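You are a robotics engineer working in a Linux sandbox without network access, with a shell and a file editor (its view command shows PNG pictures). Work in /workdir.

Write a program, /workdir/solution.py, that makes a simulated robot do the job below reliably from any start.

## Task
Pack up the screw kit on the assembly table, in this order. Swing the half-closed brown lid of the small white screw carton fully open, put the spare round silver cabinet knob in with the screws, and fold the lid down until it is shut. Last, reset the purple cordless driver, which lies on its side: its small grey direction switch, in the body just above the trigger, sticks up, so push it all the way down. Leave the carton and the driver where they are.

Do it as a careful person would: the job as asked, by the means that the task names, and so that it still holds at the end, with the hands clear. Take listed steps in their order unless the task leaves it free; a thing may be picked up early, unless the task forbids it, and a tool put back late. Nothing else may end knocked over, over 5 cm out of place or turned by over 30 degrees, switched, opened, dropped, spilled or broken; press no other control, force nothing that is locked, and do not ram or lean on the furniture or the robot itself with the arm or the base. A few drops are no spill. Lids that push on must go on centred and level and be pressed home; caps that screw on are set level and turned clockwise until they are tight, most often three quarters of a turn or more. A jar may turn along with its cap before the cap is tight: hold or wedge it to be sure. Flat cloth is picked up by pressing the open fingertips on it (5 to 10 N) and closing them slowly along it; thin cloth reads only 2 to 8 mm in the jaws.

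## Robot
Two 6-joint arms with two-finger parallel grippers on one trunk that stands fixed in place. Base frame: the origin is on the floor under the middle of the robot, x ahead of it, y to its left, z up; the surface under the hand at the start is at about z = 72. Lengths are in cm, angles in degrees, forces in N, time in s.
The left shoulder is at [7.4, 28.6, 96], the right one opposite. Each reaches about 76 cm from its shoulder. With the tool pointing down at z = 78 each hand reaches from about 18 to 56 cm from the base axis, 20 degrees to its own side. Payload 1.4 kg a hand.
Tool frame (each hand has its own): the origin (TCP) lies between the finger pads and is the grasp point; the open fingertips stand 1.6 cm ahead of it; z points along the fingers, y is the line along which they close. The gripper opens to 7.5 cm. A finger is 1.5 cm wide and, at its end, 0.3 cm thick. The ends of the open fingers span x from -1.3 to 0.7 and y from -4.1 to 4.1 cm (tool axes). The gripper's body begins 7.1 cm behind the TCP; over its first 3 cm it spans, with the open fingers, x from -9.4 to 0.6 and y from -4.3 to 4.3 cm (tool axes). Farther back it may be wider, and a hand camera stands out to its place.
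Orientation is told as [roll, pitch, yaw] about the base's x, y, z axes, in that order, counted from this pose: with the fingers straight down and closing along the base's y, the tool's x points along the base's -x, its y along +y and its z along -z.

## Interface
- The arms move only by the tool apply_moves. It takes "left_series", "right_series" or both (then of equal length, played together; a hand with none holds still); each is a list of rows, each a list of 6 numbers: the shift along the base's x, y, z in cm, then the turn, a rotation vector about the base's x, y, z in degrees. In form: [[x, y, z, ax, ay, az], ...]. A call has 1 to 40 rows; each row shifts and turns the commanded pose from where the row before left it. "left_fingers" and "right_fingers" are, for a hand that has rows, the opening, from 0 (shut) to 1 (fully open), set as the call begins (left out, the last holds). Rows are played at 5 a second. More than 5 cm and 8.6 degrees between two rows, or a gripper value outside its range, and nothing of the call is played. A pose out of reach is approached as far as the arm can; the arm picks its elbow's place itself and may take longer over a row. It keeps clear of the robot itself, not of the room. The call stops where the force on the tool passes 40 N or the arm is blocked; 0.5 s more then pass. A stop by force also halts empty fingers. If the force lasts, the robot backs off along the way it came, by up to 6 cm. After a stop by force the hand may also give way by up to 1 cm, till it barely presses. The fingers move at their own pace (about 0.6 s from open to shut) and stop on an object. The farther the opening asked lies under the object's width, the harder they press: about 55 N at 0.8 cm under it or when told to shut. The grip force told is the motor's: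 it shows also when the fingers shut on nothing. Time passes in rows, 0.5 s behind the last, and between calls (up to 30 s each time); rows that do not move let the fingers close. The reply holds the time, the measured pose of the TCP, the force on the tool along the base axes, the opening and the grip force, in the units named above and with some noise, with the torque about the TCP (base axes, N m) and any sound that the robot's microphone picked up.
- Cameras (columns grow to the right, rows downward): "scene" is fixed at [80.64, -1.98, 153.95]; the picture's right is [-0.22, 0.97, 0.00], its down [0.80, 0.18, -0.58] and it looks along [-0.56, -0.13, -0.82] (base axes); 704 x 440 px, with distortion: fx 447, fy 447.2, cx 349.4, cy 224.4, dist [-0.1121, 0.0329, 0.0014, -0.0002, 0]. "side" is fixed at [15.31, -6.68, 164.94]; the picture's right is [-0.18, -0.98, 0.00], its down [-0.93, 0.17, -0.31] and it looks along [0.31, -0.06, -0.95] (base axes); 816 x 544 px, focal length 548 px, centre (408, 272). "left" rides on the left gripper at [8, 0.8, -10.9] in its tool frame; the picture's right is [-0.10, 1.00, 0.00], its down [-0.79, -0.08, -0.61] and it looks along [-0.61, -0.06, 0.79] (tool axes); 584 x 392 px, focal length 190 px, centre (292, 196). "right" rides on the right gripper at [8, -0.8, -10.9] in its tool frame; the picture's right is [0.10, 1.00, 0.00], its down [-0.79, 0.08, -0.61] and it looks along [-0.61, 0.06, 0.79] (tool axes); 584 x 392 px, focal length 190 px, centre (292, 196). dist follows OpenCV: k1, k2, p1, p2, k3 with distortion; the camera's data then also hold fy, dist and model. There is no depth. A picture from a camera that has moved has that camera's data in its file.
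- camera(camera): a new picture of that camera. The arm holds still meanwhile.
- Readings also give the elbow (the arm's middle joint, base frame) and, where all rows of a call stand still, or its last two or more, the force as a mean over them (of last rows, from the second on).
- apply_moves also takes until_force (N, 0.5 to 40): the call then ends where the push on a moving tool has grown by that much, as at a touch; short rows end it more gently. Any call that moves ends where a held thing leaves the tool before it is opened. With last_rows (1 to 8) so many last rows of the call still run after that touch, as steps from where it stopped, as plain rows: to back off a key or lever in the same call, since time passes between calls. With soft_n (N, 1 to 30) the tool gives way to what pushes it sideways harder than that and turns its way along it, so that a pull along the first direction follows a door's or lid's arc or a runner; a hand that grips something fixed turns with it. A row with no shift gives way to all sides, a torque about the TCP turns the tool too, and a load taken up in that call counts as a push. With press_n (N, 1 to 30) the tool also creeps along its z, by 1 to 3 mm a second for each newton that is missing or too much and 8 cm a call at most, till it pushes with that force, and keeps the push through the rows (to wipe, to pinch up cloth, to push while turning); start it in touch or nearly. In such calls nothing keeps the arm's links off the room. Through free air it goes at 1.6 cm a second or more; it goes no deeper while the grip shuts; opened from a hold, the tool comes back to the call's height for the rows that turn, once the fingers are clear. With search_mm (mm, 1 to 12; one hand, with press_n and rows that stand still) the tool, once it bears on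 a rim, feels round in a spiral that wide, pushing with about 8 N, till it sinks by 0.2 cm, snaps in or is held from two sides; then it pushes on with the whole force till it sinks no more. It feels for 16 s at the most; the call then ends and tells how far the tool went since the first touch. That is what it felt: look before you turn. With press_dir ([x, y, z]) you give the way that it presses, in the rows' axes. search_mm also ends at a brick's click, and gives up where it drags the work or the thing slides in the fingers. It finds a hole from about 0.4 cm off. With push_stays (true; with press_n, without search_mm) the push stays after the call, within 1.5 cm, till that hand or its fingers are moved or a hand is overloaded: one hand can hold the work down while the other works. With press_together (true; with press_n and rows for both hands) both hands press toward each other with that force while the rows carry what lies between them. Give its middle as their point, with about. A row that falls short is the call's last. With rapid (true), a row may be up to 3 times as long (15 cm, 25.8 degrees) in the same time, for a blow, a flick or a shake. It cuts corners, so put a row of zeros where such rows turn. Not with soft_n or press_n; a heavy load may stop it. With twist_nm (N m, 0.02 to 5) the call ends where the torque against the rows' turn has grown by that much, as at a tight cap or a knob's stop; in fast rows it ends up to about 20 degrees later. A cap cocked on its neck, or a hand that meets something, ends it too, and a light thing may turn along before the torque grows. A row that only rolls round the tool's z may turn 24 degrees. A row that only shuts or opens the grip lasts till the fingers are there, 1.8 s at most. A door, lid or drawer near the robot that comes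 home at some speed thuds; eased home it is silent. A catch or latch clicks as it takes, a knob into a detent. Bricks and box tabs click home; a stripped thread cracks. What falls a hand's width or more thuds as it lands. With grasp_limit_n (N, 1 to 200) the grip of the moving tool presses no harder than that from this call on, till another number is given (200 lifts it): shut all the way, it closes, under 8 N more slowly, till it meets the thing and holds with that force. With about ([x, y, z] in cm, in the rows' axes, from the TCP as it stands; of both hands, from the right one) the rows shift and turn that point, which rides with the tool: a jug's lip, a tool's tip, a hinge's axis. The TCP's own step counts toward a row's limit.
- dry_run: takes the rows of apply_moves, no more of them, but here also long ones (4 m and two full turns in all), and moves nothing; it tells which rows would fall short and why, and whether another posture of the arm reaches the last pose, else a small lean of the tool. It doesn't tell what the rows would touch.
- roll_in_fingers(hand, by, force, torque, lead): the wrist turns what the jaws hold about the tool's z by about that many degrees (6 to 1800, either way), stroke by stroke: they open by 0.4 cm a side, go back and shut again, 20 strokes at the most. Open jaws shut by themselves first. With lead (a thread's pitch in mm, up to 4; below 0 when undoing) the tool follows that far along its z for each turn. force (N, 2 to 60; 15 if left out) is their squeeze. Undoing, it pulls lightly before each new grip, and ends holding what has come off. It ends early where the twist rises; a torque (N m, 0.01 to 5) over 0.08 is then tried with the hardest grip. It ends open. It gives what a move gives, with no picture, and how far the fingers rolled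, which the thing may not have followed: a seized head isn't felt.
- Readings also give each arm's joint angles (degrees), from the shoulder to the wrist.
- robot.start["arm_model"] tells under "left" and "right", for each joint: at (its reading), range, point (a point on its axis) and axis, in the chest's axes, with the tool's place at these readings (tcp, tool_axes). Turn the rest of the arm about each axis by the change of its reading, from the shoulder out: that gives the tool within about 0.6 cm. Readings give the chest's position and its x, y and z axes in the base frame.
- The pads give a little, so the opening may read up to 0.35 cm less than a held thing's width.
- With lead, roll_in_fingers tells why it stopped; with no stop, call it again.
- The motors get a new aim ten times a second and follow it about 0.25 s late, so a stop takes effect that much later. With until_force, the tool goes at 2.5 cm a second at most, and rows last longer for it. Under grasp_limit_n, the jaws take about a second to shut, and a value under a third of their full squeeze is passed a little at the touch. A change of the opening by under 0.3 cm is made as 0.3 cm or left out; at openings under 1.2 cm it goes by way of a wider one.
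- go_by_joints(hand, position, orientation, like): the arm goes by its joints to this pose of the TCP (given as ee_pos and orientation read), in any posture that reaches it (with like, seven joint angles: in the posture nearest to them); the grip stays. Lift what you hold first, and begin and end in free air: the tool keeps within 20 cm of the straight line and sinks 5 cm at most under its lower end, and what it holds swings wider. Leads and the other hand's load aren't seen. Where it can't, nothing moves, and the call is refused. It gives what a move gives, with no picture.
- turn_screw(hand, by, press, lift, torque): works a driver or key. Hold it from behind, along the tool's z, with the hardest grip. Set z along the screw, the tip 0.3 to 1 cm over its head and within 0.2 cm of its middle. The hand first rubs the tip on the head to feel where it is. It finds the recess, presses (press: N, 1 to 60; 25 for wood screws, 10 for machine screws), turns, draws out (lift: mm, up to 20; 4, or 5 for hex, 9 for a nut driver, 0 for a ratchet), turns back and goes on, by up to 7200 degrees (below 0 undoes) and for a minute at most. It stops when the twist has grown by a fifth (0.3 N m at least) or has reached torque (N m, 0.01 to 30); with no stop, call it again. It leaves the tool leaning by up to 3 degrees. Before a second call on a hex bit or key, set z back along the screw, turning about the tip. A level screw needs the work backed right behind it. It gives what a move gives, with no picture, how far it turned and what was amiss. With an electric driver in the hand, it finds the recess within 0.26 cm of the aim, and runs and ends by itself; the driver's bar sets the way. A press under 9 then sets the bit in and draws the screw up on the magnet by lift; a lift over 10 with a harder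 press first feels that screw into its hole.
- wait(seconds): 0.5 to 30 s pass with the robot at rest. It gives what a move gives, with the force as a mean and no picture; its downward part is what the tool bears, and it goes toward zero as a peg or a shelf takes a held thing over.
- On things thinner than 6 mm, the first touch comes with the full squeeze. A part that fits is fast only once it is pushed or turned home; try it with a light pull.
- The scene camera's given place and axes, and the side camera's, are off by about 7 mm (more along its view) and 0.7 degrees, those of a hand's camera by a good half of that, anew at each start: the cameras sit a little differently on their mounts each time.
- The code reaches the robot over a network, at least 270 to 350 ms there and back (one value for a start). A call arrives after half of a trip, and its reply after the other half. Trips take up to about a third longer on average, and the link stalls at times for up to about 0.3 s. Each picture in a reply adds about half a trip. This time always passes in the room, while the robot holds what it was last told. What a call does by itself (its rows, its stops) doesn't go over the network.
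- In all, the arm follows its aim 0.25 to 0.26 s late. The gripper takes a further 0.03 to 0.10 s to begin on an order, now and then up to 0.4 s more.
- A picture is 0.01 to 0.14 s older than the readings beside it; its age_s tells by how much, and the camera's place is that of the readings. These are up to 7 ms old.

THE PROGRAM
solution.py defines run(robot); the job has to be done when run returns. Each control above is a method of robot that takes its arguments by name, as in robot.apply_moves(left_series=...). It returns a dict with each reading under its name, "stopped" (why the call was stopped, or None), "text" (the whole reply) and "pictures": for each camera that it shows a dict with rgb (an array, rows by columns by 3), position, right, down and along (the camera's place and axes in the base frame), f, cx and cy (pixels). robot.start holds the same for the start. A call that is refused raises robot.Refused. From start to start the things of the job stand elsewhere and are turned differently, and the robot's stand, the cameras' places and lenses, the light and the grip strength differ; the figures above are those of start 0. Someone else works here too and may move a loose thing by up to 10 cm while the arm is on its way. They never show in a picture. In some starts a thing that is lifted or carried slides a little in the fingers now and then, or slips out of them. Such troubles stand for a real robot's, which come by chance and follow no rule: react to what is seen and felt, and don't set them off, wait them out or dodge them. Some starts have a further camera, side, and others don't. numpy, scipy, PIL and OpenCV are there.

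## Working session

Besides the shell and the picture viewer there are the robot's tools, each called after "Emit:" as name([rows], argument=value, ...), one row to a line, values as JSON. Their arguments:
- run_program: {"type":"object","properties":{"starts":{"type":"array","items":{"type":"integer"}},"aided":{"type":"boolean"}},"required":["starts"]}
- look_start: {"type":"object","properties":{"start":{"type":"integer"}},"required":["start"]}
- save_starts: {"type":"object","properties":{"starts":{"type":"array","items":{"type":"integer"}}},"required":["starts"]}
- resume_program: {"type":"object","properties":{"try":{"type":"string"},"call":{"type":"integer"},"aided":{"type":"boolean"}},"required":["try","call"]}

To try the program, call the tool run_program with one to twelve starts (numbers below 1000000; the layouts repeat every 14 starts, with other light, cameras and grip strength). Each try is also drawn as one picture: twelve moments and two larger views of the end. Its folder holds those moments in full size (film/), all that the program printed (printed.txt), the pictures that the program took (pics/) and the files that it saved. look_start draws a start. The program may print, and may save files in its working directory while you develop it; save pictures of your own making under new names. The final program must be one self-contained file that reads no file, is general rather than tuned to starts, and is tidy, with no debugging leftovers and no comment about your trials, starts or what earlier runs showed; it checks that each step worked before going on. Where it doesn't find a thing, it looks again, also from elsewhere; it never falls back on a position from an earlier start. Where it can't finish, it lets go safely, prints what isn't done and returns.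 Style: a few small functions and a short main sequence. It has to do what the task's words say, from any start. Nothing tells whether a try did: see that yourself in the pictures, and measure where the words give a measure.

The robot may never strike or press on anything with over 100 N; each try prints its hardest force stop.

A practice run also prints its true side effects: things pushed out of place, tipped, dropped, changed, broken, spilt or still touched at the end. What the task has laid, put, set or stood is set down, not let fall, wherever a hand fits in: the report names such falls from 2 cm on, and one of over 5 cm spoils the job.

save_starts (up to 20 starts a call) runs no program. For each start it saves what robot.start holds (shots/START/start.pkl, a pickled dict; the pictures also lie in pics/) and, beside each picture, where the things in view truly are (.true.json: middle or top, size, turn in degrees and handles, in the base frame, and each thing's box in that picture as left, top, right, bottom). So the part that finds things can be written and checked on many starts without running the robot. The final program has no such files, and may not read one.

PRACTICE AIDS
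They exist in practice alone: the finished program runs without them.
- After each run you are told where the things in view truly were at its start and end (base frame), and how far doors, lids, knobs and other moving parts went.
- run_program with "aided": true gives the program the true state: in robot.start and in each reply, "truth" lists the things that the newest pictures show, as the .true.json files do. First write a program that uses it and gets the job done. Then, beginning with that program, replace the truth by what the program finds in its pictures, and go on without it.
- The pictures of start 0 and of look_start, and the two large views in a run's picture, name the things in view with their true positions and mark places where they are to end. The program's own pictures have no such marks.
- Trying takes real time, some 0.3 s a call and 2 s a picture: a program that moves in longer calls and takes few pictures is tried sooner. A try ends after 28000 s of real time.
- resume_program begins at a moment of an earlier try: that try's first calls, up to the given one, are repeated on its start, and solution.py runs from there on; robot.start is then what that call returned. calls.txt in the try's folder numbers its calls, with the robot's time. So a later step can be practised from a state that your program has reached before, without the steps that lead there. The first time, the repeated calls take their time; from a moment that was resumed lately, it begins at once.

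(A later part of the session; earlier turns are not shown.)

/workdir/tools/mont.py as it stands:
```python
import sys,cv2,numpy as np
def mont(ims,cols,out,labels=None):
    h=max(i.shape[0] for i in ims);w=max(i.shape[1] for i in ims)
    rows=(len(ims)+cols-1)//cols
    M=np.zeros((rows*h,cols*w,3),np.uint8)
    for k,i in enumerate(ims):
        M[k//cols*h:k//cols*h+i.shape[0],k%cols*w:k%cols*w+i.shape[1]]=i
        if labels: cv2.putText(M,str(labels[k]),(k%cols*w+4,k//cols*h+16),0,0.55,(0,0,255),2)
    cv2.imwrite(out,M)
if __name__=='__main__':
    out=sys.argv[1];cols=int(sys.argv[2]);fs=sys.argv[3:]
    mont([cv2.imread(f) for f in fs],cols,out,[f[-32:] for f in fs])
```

View /workdir/view/a.png

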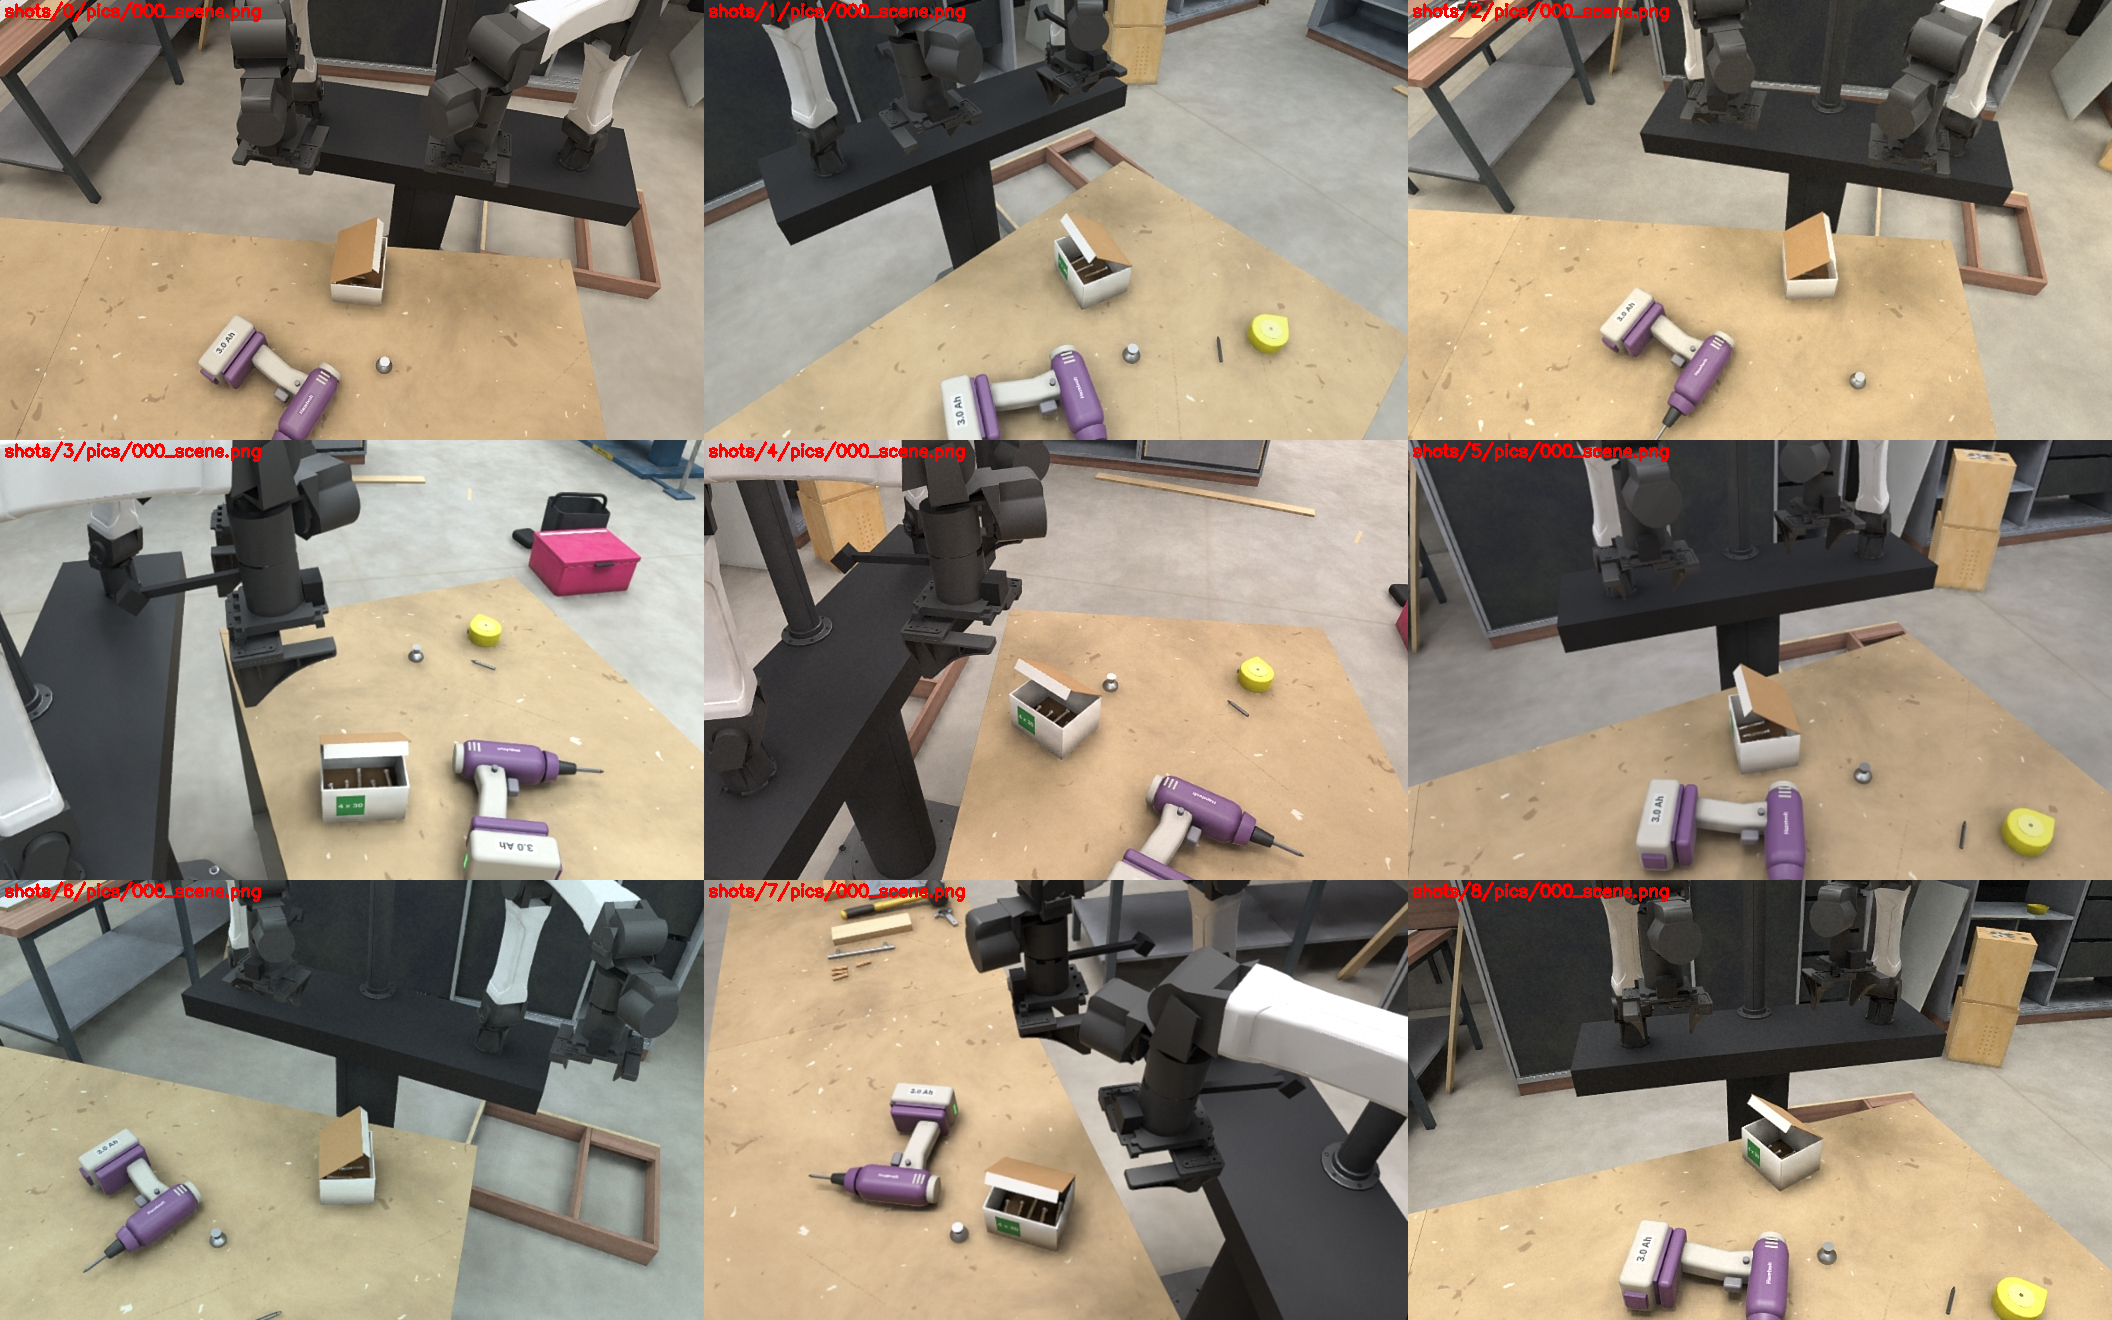

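View /workdir/view/b.png

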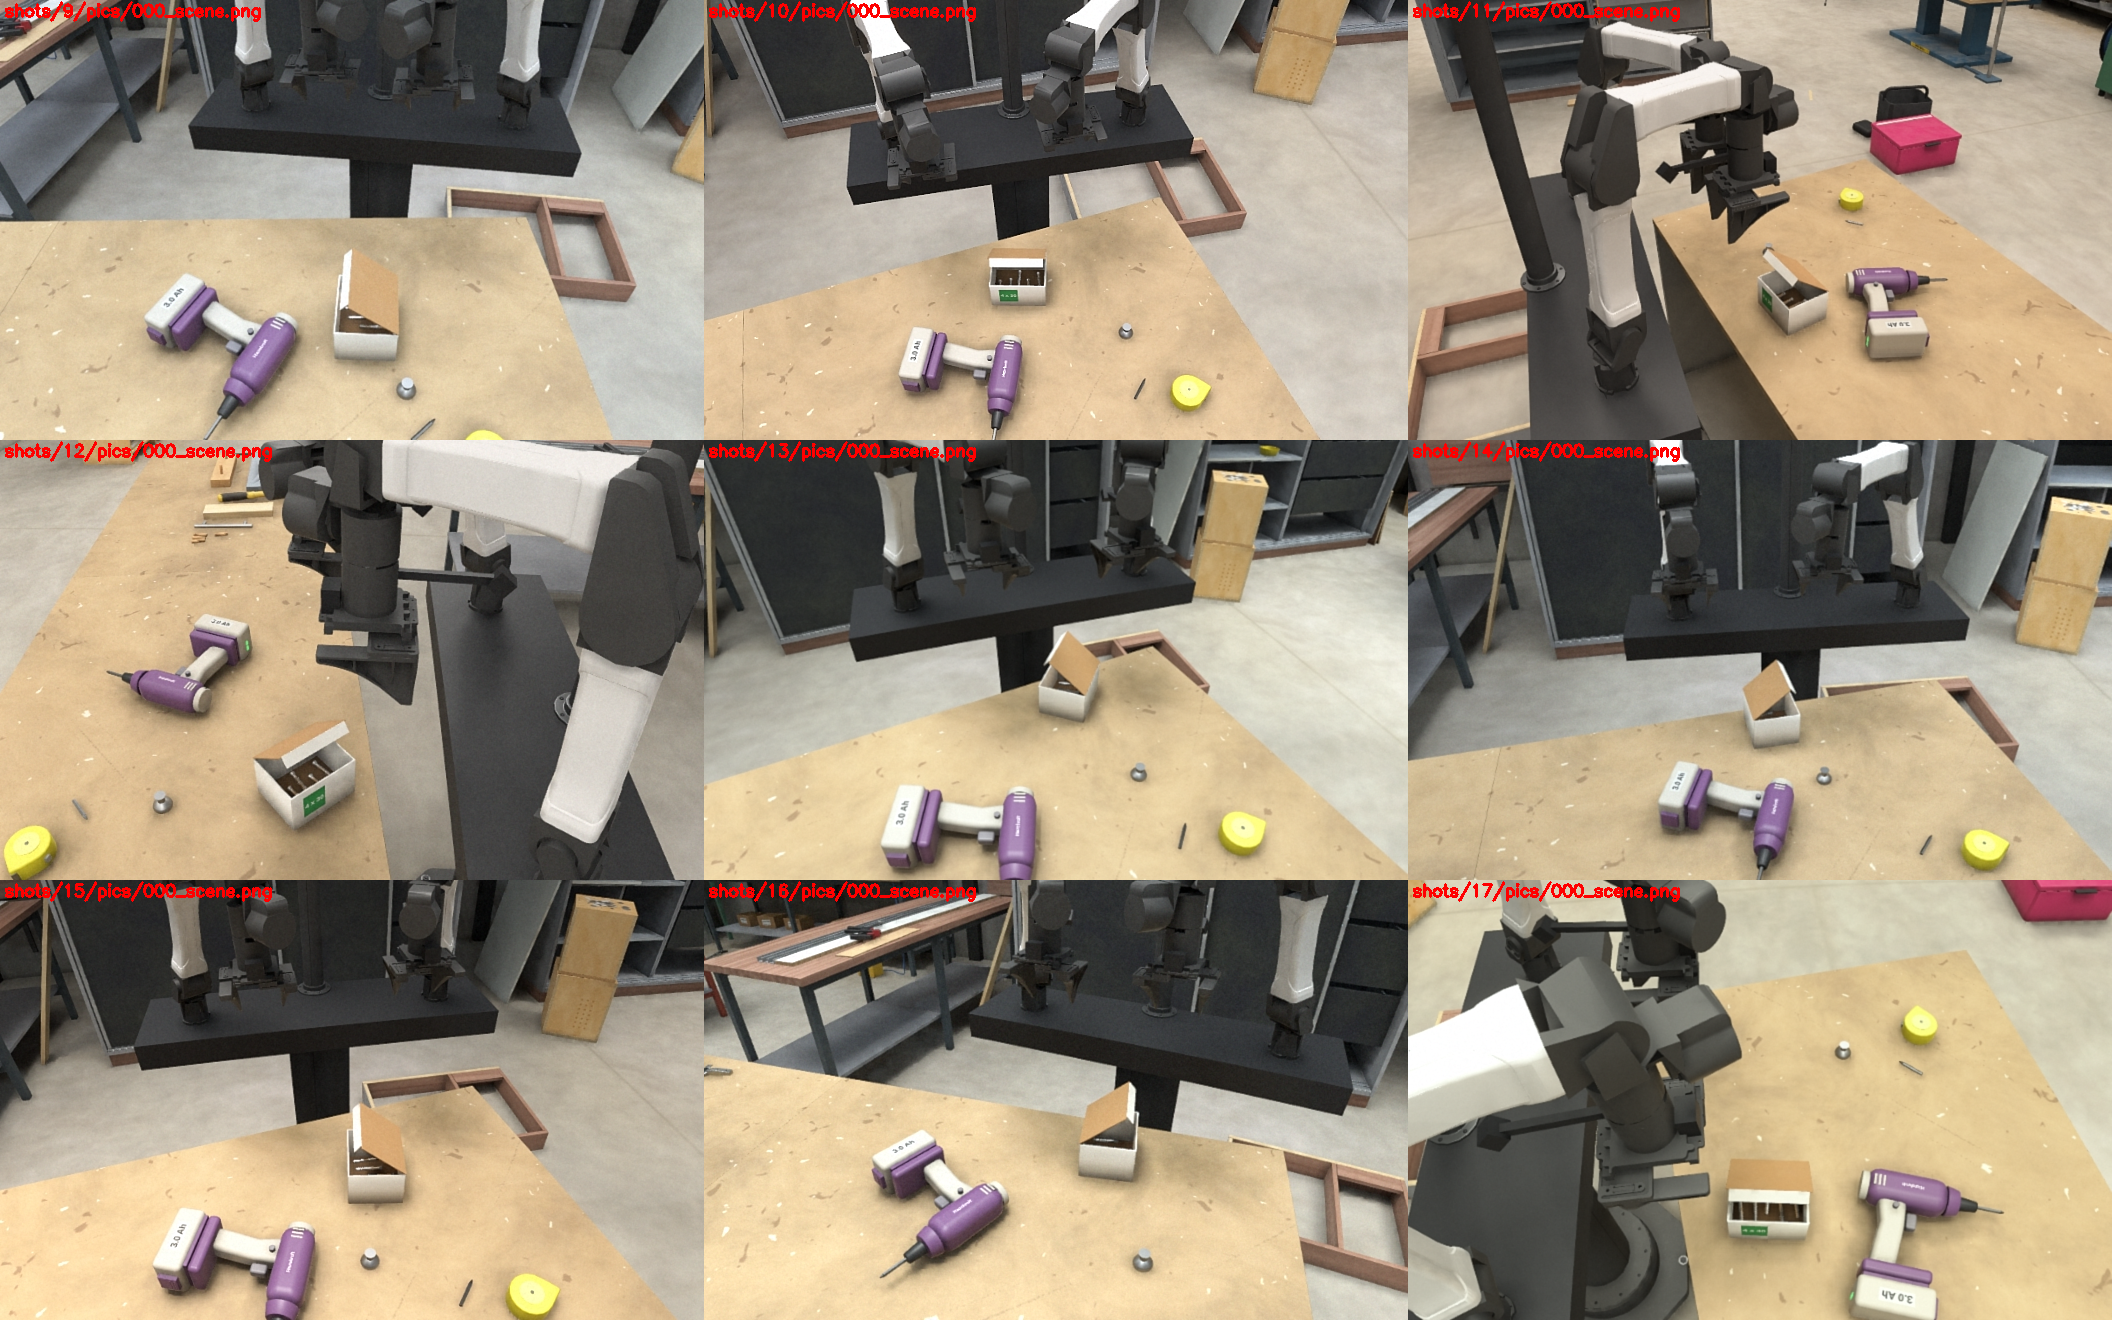

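```bash
cd /workdir; python3 tools/mont.py view/a.png 3 shots/{1,2,3,4,5,6,7,8,9}/pics/000_side.png; cat > tools/crop.py <<'E'
import sys,json,cv2
sys.path.insert(0,'tools')
from mont import mont
def crop(n,cam,names,size=400,pad=12):
    im=cv2.imread(f'shots/{n}/pics/000_{cam}.png')
    bs=[t['box'] for t in json.load(open(f'shots/{n}/pics/000_{cam}.true.json'))['things'] if t['name'] in names and 'box' in t]
    if not bs: return im[:size,:size]*0
    l=min(b[0] for b in bs);t=min(b[1] for b in bs);r=max(b[2] for b in bs);b=max(b[3] for b in bs)
    s=max(r-l,b-t)+2*pad
    c=cv2.getRectSubPix(im,(s,s),((l+r)/2,(t+b)/2))
    return cv2.resize(c,(size,size),interpolation=cv2.INTER_CUBIC)
ims=[crop(n,'scene',['carton lid','open screw carton']) for n in (1,3,4,7,12)]+[crop(n,'scene',['cabinet knob'],pad=6) for n in (1,3,4,7,12)]+[crop(n,'scene',['cordless driver direction switch'],pad=30) for n in (1,3,4,7,12)]
mont(ims,5,'view/b.png')
E
python3 tools/crop.py
```

```text
(no output)
```

View /workdir/view/a.png

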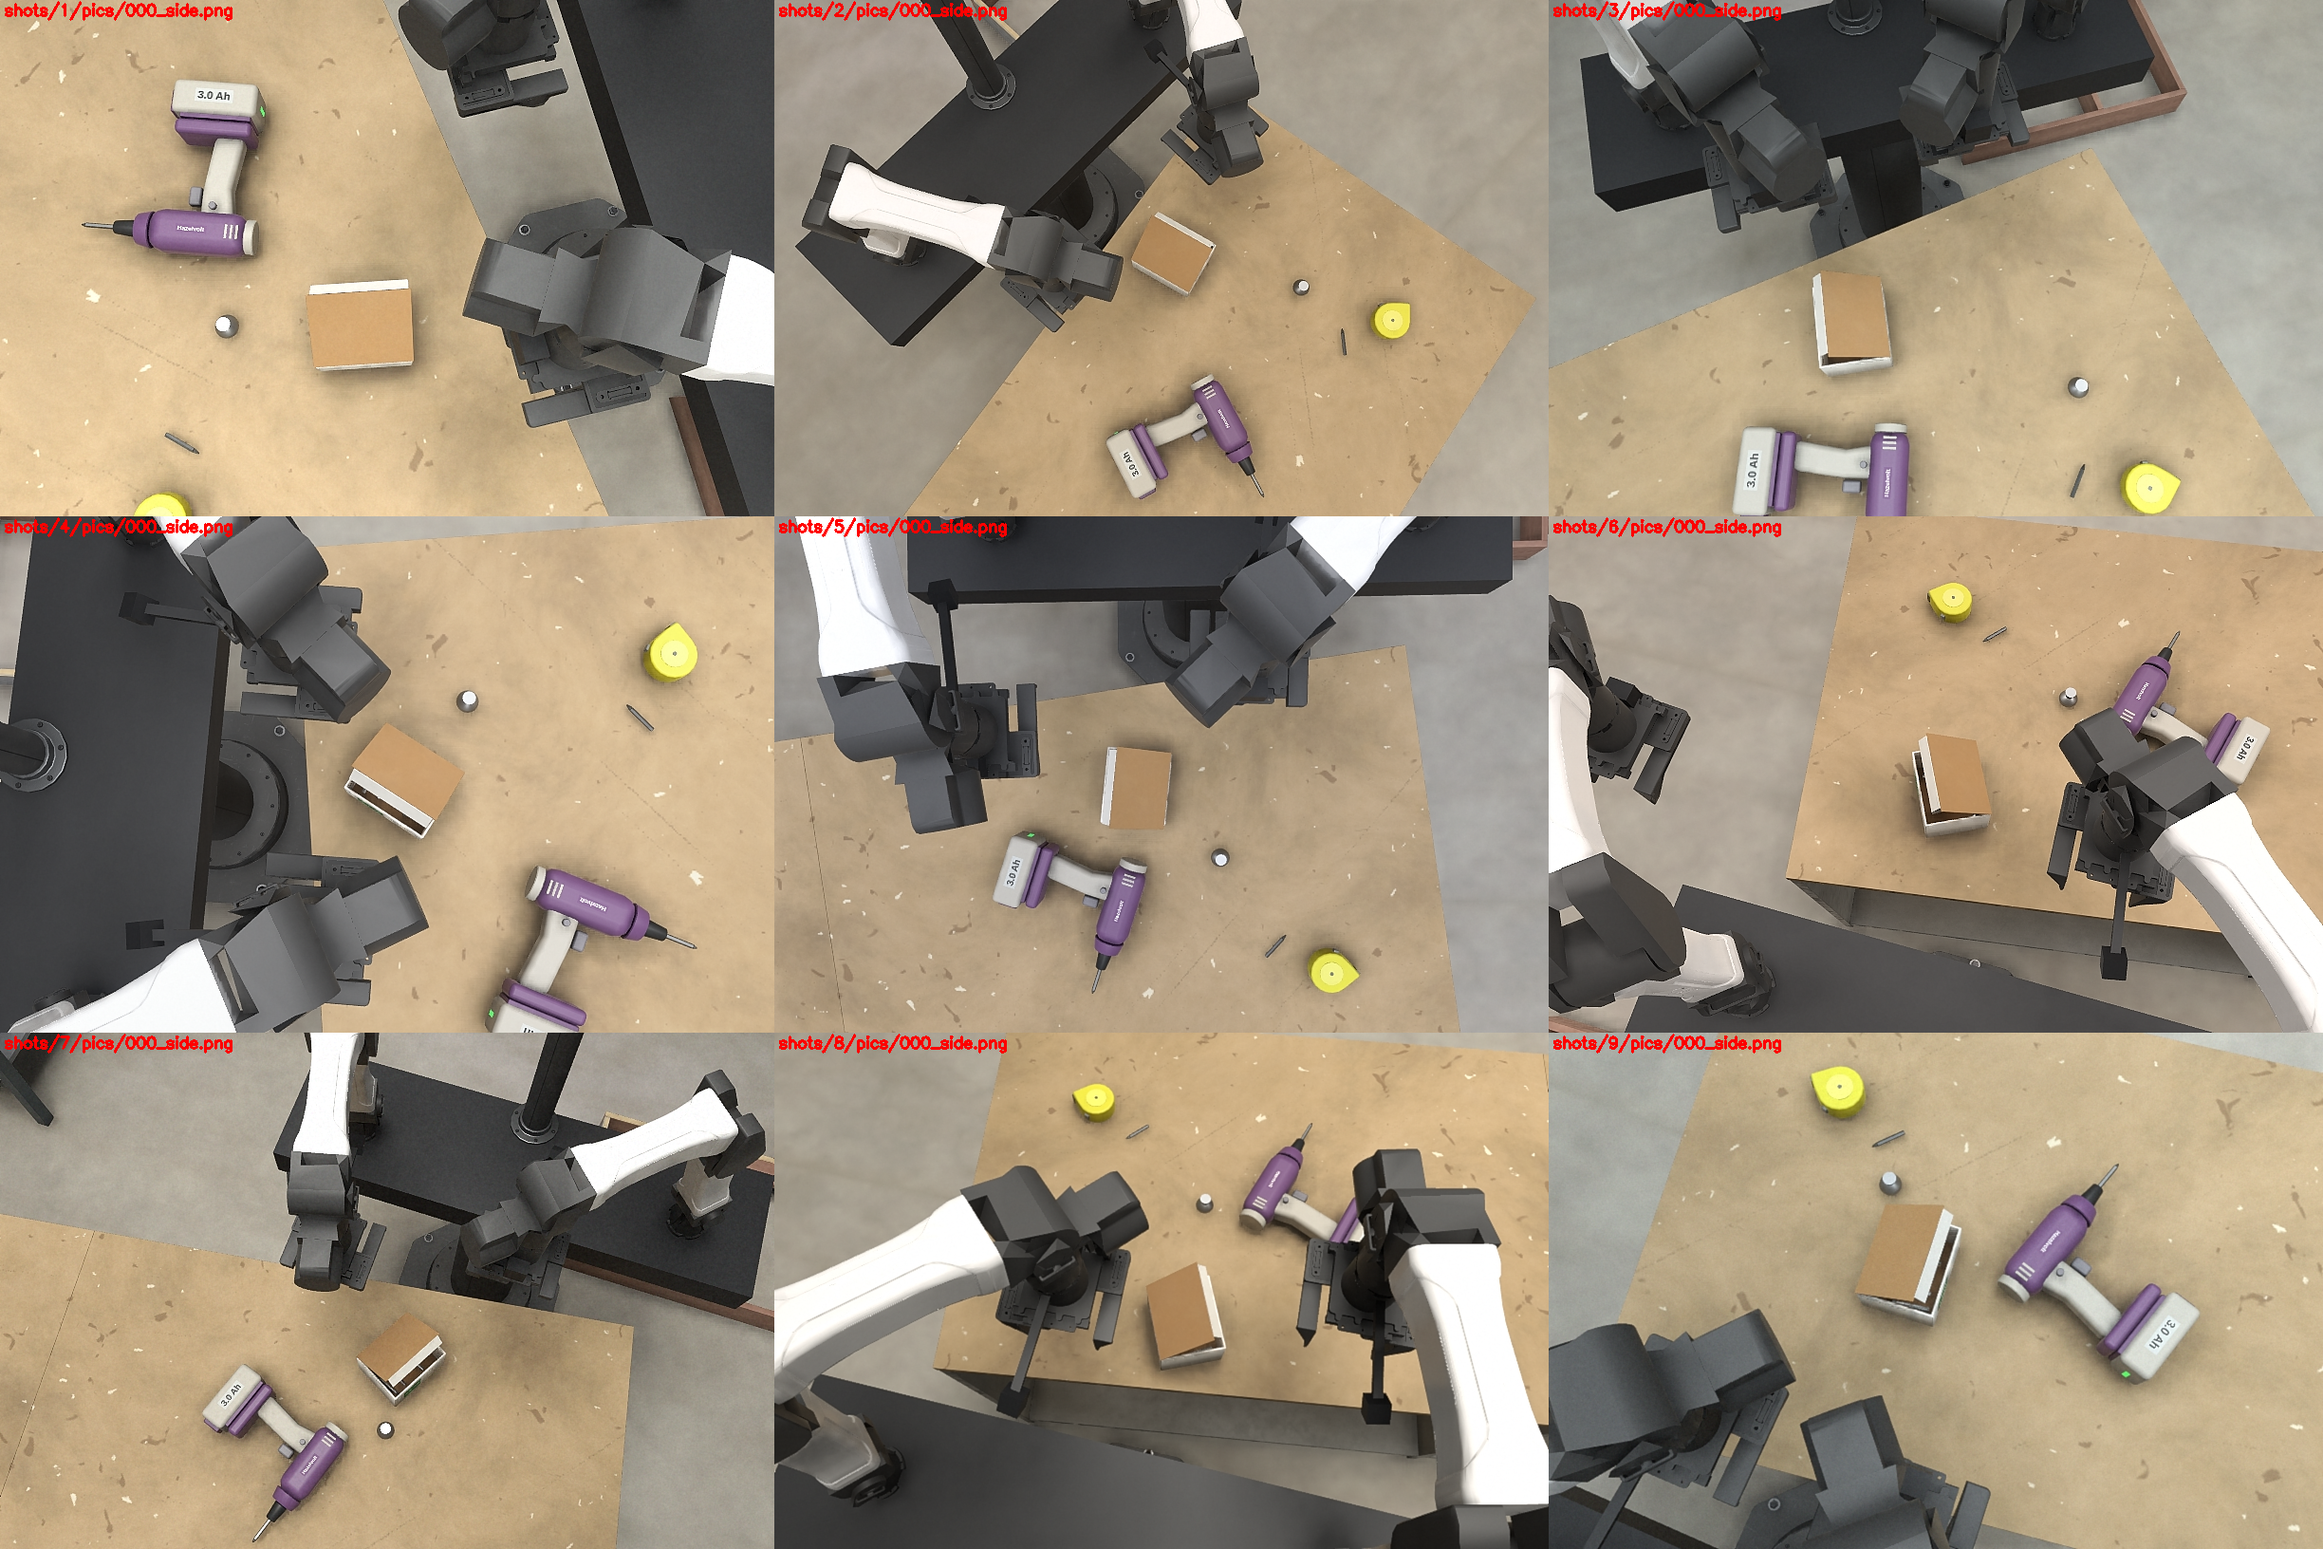

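View /workdir/view/b.png

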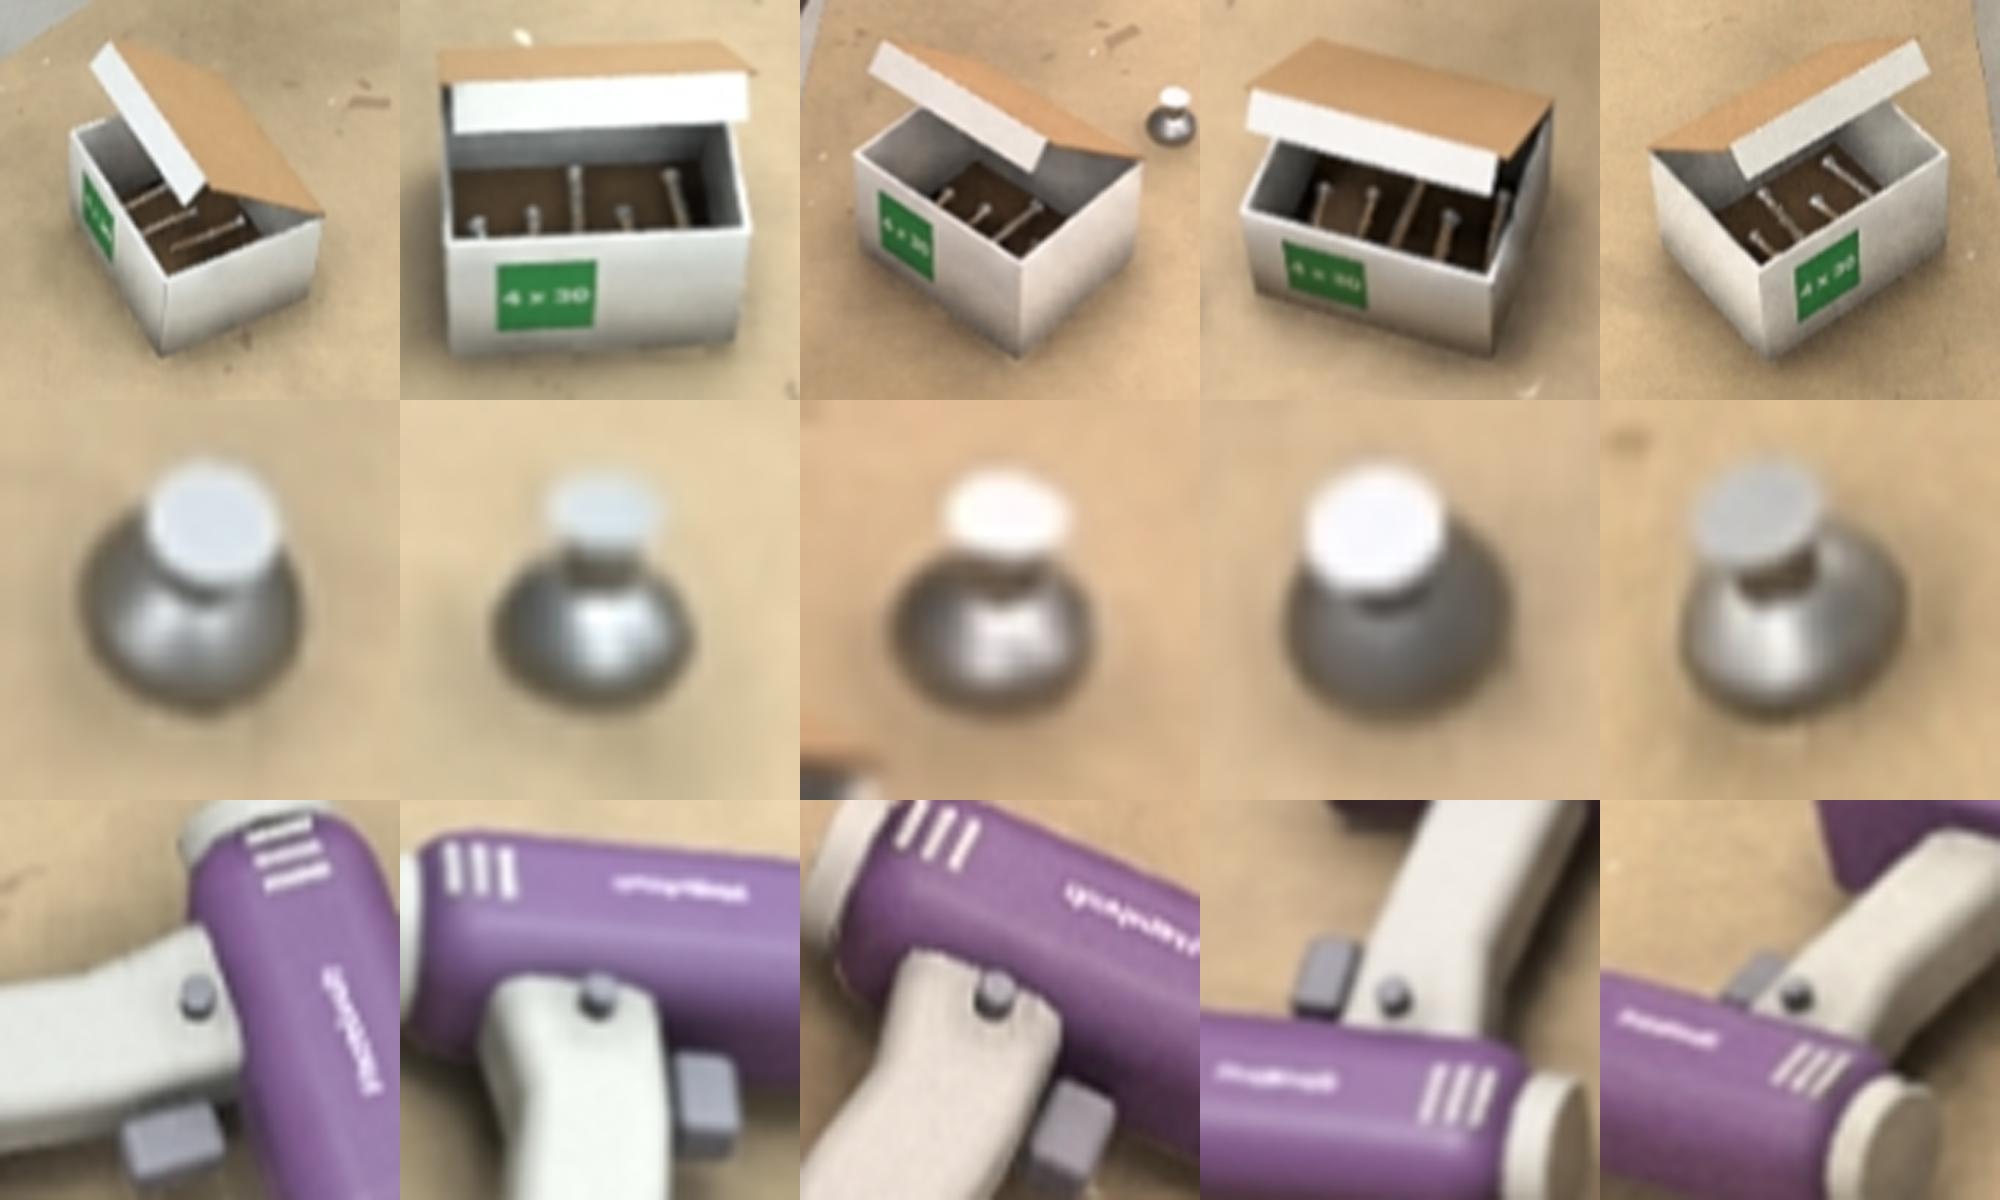

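```bash
cd /workdir; cat > tools/kin.py <<'E'
import numpy as np, pickle
from scipy.spatial.transform import Rotation as Rot
DOWN=np.diag([-1.,1,-1])
def rot(ax,deg): return Rot.from_rotvec(np.radians(deg)*np.asarray(ax,float)/np.linalg.norm(ax)).as_matrix()
def ori2R(o): return Rot.from_euler('xyz',o,degrees=True).as_matrix()@DOWN
class Arm:
    def __init__(s,start,hand):
        m=start['arm_model'][hand]; k=[0,1,3,4,5,6]
        s.at=np.array(m['at'])[k]; s.rng=np.array(m['range'])[k]
        s.pt=np.array(m['point'])[k]+start['chest position']; s.ax=np.array(m['axis'])[k]
        s.ax/=np.linalg.norm(s.ax,axis=1)[:,None]
        s.tcp=np.array(m['tcp'])+start['chest position']; s.R=np.array(m['tool_axes']).T
    def fk(s,q,full=False):
        R=np.eye(3);t=np.zeros(3);P=[];A=[]
        for p,a,d in zip(s.pt,s.ax,np.asarray(q)-s.at):
            P.append(R@p+t);A.append(R@a)
            r=rot(a,d); t=t+R@(p-r@p); R=R@r
        if full: return R@s.tcp+t,R@s.R,np.array(P),np.array(A)
        return R@s.tcp+t,R@s.R
    def ik(s,p,R,q=None,it=60):
        q=np.array(s.at if q is None else q,float)
        for i in range(it):
            pp,RR,P,A=s.fk(q,True)
            e=np.r_[p-pp,15*Rot.from_matrix(R@RR.T).as_rotvec()]
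            if np.abs(e).max()<0.01:break
            J=np.c_[np.cross(A,pp-P),15*A].T
            dq=np.degrees(np.linalg.solve(J.T@J+0.5*np.eye(6),J.T@e))
            q=q+dq*min(1,20/np.abs(dq).max())
            q=np.clip(q,np.maximum(s.rng[:,0],[-999,-999,16,-999,-999,-999]),s.rng[:,1])
        return q,np.linalg.norm(e)
E
cat > /tmp/t.py <<'E'
import sys;sys.path.insert(0,'tools')
from kin import *
s=pickle.load(open('shots/0/start.pkl','rb'))
a=Arm(s,'right')
print(a.fk(a.at)); print(ori2R(s['right_orientation']))
for z in (75,80,85,90,95,100):
  for r in (25,30,35,40,45,50,55,60,65,70):
    ok=[]
    for t in range(-60,91,3):
        q,e=a.ik(np.array([6+r,-30,z]),rot([0,1,0],-t)@DOWN)
        if e<0.1: ok.append(t)
    print(z,r,(ok[0],ok[-1]) if ok else None,end=' | ')
  print()
E
python3 /tmp/t.py
```

```text
(array([ 31.63, -23.41, 100.5 ]), array([[-1.    , -0.002 , -0.0018],
       [-0.002 ,  1.    ,  0.0076],
       [ 0.0018,  0.0076, -1.    ]]))
[[-0.99999695 -0.0017331  -0.00175747]
 [-0.00174533  0.99997413  0.0069782 ]
 [ 0.00174533  0.00698125 -0.99997411]]
75 25 (-51, 45) | 75 30 (-42, 57) | 75 35 (-30, 60) | 75 40 (-21, 66) | 75 45 (-9, 72) | 75 50 (3, 78) | 75 55 (15, 84) | 75 60 (27, 90) | 75 65 (39, 90) | 75 70 (54, 90) | 
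80 25 (-48, 48) | 80 30 (-36, 63) | 80 35 (-27, 66) | 80 40 (-18, 72) | 80 45 (-6, 75) | 80 50 (6, 81) | 80 55 (18, 87) | 80 60 (27, 90) | 80 65 (39, 90) | 80 70 (54, 90) | 
85 25 (-42, 54) | 85 30 (-30, 63) | 85 35 (-21, 75) | 85 40 (-15, 78) | 85 45 (-3, 81) | 85 50 (9, 87) | 85 55 (18, 90) | 85 60 (30, 90) | 85 65 (42, 90) | 85 70 (54, 90) | 
90 25 (-30, 63) | 90 30 (-24, 72) | 90 35 (-15, 81) | 90 40 (-9, 84) | 90 45 (0, 87) | 90 50 (12, 90) | 90 55 (24, 90) | 90 60 (33, 90) | 90 65 (45, 90) | 90 70 (57, 90) | 
95 25 (-21, 75) | 95 30 (-15, 81) | 95 35 (-9, 90) | 95 40 (0, 90) | 95 45 (6, 90) | 95 50 (15, 90) | 95 55 (27, 90) | 95 60 (39, 90) | 95 65 (48, 90) | 95 70 (60, 90) | 
100 25 (-6, 90) | 100 30 (-3, 90) | 100 35 (0, 90) | 100 40 (6, 90) | 100 45 (15, 90) | 100 50 (24, 90) | 100 55 (33, 90) | 100 60 (42, 90) | 100 65 (54, 90) | 100 70 (66, 90) | 
```

```bash
cd /workdir; cat > tools/head.py <<'E'
import pickle, time
import numpy as np, cv2
from scipy.spatial.transform import Rotation as Rot
DOWN=np.diag([-1.,1,-1])
def rot(ax,deg): return Rot.from_rotvec(np.radians(deg)*np.asarray(ax,float)/np.linalg.norm(ax)).as_matrix()
def ori2R(o): return Rot.from_euler('xyz',o,degrees=True).as_matrix()@DOWN
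def orient(head,tilt,roll=0,side=0):
    return rot([0,0,1],head)@rot([0,1,0],-tilt)@rot([1,0,0],side)@rot([0,0,1],roll)@DOWN
LOG=[]
class H:
    def __init__(s,robot,name):
        s.r=robot;s.n=name;s.last=robot.start
        s.p=np.array(robot.start[name+'_ee_pos']);s.R=ori2R(robot.start[name+'_orientation'])
    def meas(s): return np.array(s.last[s.n+'_ee_pos']),ori2R(s.last[s.n+'_orientation'])
    def path(s,poses,f=None,step=3,ang=7,hold=0,**kw):
        rows=[];p0,R0=s.p,s.R
        for p,R in poses:
            p=np.array(p,float);d=p-p0;w=Rot.from_matrix(R@R0.T).as_rotvec(degrees=True)
            n=max(1,int(np.ceil(max(np.linalg.norm(d)/step,np.linalg.norm(w)/ang))))
            rows+=[list(map(float,np.r_[d/n,w/n]))]*n;p0,R0=p,R
        rows+=[[0.]*6]*hold
        for i in range(0,len(rows),40):
            a={s.n+'_series':rows[i:i+40]}
            if f is not None:a[s.n+'_fingers']=f
            s.last=s.r.apply_moves(**a,**kw)
            if s.last['stopped']:break
        s.p,s.R=p0,R0
        m,M=s.meas()
        print(s.n,'cmd',s.p.round(2),'err',(m-s.p).round(2),Rot.from_matrix(M@s.R.T).as_rotvec(degrees=True).round(1),'F',s.last[s.n+'_ft_force'],'gap',s.last[s.n+'_finger_gap'],'stop',s.last['stopped'],list(s.last.get('pictures',{})),'t',s.last['t'])
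        return s.last
    def go(s,p,R=None,**kw): return s.path([(p,s.R if R is None else R)],**kw)
def snap(robot,*cams,tag=''):
    for c in cams:
        r=robot.camera(camera=c); r=dict(r); r['tag']=tag; LOG.append(r)
    return r
def dump(robot):
    pickle.dump([dict(robot.start)]+LOG,open('log.pkl','wb'))
E
cat > /tmp/body.py <<'E'
def run(robot):
    L,R=H(robot,'left'),H(robot,'right')
    print([k for k in dir(robot) if not k.startswith('_')])
    r=L.go([30,25,100],orient(0,10)); print(r['text']); print(r.keys())
    r=snap(robot,'left','scene','side'); print(r['text'])
    for p,o in [([33,-12,94],(30,5)),([37,-11,92],(30,5)),([37,-20,90],(15,5)),([42,-5,92],(35,20)),([50,-16,90],(15,25)),([58,-16,86],(15,35)),([61,-16,82],(15,35)),([52,-3,84],(30,30)),([54,-2,79],(30,30))]:
        R.go(p,orient(*o),hold=2); snap(robot,'right','scene','side')
    R.go([45,-10,95],orient(30,30))
    # gripper portraits
    R.go([40,-5,95],orient(30,15),f=0)
    for p,o in [([40,12,90],(-60,45)),([36,8,92],(-70,60))]:
        L.go(p,orient(*o)); snap(robot,'left','right')
    print(robot.dry_run(right_series=[[40,0,0,0,0,0]]))
    dump(robot)
E
cat tools/head.py /tmp/body.py > solution.py
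```

```text
(no output)
```

Emit:
run_program(starts=[0], aided=true)

```text
start 0: the program ran to its end; ended at 45 s after 49 calls; force stops 0; side effects: none; picture: runs/002_start0/film.png
truly, at the start (base frame, cm): carton lid middle [37.1, -11.3, 83.1], turned to 39.8 degrees (shut 0.0, open 170.0); cabinet knob middle [54.2, -2.0, 73.3], turned 173.0 degrees; open screw carton middle [37.0, -10.5, 75.7], turned -84.0 degrees; cordless driver direction switch middle [62.2, -16.0, 75.5], slid to 0.8 (shut 0.0, open 0.8); carcass screw middle [32.7, -11.9, 72.8], turned -77.0 degrees; carcass screw middle [37.3, -11.8, 72.8], turned -86.0 degrees; carcass screw middle [34.8, -9.8, 72.8], turned -78.0 degrees; carcass screw middle [39.0, -9.4, 72.8], turned -82.0 degrees; carcass screw middle [41.1, -8.7, 72.8], turned -78.0 degrees; battery pack middle [59.0, -29.8, 75.7], turned -18.0 degrees; cordless driver middle [63.4, -19.2, 75.2], turned -18.0 degrees; cordless driver trigger middle [64.4, -18.4, 75.1], slid to -0.0 (shut 0.0, open 0.8); battery release button middle [64.5, -31.8, 75.7], turned to -0.0 degrees (shut 0.0, open 10.0)
truly, at the end (base frame, cm): carton lid middle [37.0, -10.9, 82.5], turned to 32.1 degrees (shut 0.0, open 170.0); cabinet knob middle [54.2, -2.0, 73.3], turned 173.0 degrees; open screw carton middle [37.0, -10.5, 75.7], turned -84.0 degrees; cordless driver direction switch middle [62.2, -16.0, 75.5], slid to 0.8 (shut 0.0, open 0.8); carcass screw middle [39.0, -9.4, 72.8], turned -82.0 degrees; carcass screw middle [32.7, -11.9, 72.8], turned -77.0 degrees; cordless driver middle [63.4, -19.2, 75.2], turned -18.0 degrees; cordless driver trigger middle [64.4, -18.4, 75.1], slid to -0.0 (shut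 0.0, open 0.8); battery pack middle [59.0, -29.8, 75.7], turned -18.0 degrees; battery release button middle [64.5, -31.8, 75.7], turned to -0.0 degrees (shut 0.0, open 10.0); driver bit middle [72.5, 12.5, 72.3], turned 138.0 degrees; cordless driver chuck middle [74.5, -16.5, 74.9], turned to -0.0 degrees (shut 0.0, open 360.0)
truly, parts that move: carton lid turns from 0 (shut) to 170 (open) degrees: 39.8 at the start, 32.1 to 39.8 on the way, 32.1 at the end; cordless driver direction switch slides from 0 (shut) to 8 (open) mm: 8 at the start, 8 to 8 on the way, 8 at the end; cordless driver trigger slides from 0 (shut) to 8 (open) mm: -0 at the start, -0 to -0 on the way, -0 at the end; battery release button turns from 0 (shut) to 10 (open) degrees: -0 at the start, -0 to -0 on the way, -0 at the end; cordless driver chuck turns from 0 (shut) to 360 (open) degrees: -0 at the start, -0 to -0 on the way, -0 at the end
  0.4] F [2.3, 0.6, 2.6] gap 7.51 stop None [] t 41.1
left cmd [36.  8. 92.] err [ 0.34  0.22 -0.18] [0.4 0.3 0.4] F [2.4, 1.2, 0.7] gap 7.51 stop None [] t 43.4
{'stopped': None, 'text': 'right hand would fall short: row 1 (row 1: joint 4 at its end (1 is at the shoulder); short by 30.7 cm and 0.0 degrees; no clear posture reaches the last pose from here)', 'right hand would fall short': 'row 1 (row 1: joint 4 at its end (1 is at the shoulder); short by 30.7 cm and 0.0 degrees; no clear posture reaches the last pose from here)', 'truth': [{'name': 'carton lid', 'centre': [37.0, -10.9, 82.5], 'handles': [[36.7, -7.2, 84.9]], 'moves': 'turns', 'axis': [0.99, 0.1, 0.0], 'pivot': [37.5, -15.5, 79.6], 'now': 32.1, 'shut_open': [0.0, 170.0]}, {'name': 'cabinet knob', 'centre': [54.2, -2.0, 73.3], 'size': [3.2, 3.2, 2.7], 'yaw': 173.0, 'tilt': 0, 'foot_top_z':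 [72.0, 74.7]}, {'name': 'open screw carton', 'centre': [37.0, -10.5, 75.7], 'size': [10.0, 12.0, 7.5], 'yaw': -84.0, 'tilt': 0, 'foot_top_z': [72.0, 79.5]}, {'name': 'cordless driver direction switch', 'centre': [62.2, -16.0, 75.5], 'handles': [[62.1, -16.1, 73.4]], 'moves': 'slides', 'axis': [0.01, 0.04, 1.0], 'now': 0.8, 'shut_open': [0.0, 0.8]}, {'name': 'carcass screw', 'centre': [39.0, -9.4, 72.8], 'size': [5.0, 1.0, 1.0], 'yaw': -82.0, 'tilt': 2, 'foot_top_z': [72.2, 73.4]}, {'name': 'carcass screw', 'centre': [32.7, -11.9, 72.8], 'size': [5.0, 1.0, 1.0], 'yaw': -77.0, 'tilt': 2, 'foot_top_z': [72.2, 73.4]}, {'name': 'cordless driver', 'centre': [63.4, -19.2, 75.2], 'size': [15.6, 6.2, 17.6], 'yaw': -18.0, 'tilt': 87, 'foot_top_z': [71.7, 78.7]}, {'name': 'cordless driver trigger', 'centre': [64.4, -18.4, 75.1], 'handles': [[65.2, -18.6, 75.1]], 'moves': 'slides', 'axis': [-0.95, 0.31, 0.0], 'now': -0.0, 'shut_open': [0.0, 0.8]}, {'name': 'battery pack', 'centre': [59.0, -29.8, 75.7], 'size': [11.2, 7.2, 5.2], 'yaw': -18.0, 'tilt': 87, 'foot_top_z': [72.0, 79.4]}, {'name': 'battery release button', 'centre': [64.5, -31.8, 75.7], 'handles': [[65.1, -31.1, 75.7]], 'moves': 'turns', 'axis': [0.01, 0.04, 1.0], 'pivot': [63.9, -33.3, 75.8], 'now': -0.0, 'shut_open': [0.0, 10.0]}, {'name': 'driver bit', 'centre': [72.5, 12.5, 72.3], 'size': [5.0, 0.6, 0.6], 'yaw': 138.0, 'tilt': 0, 'foot_top_z': [72.0, 72.6]}, {'name': 'cordless driver chuck', 'centre': [74.5, -16.5, 74.9], 'moves': 'turns', 'axis': [0.95, -0.31, 0.0], 'pivot': [72.8, -15.9, 74.9], 'now': -0.0, 'shut_open': [0.0, 360.0]}], 'pictures': {}}
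```

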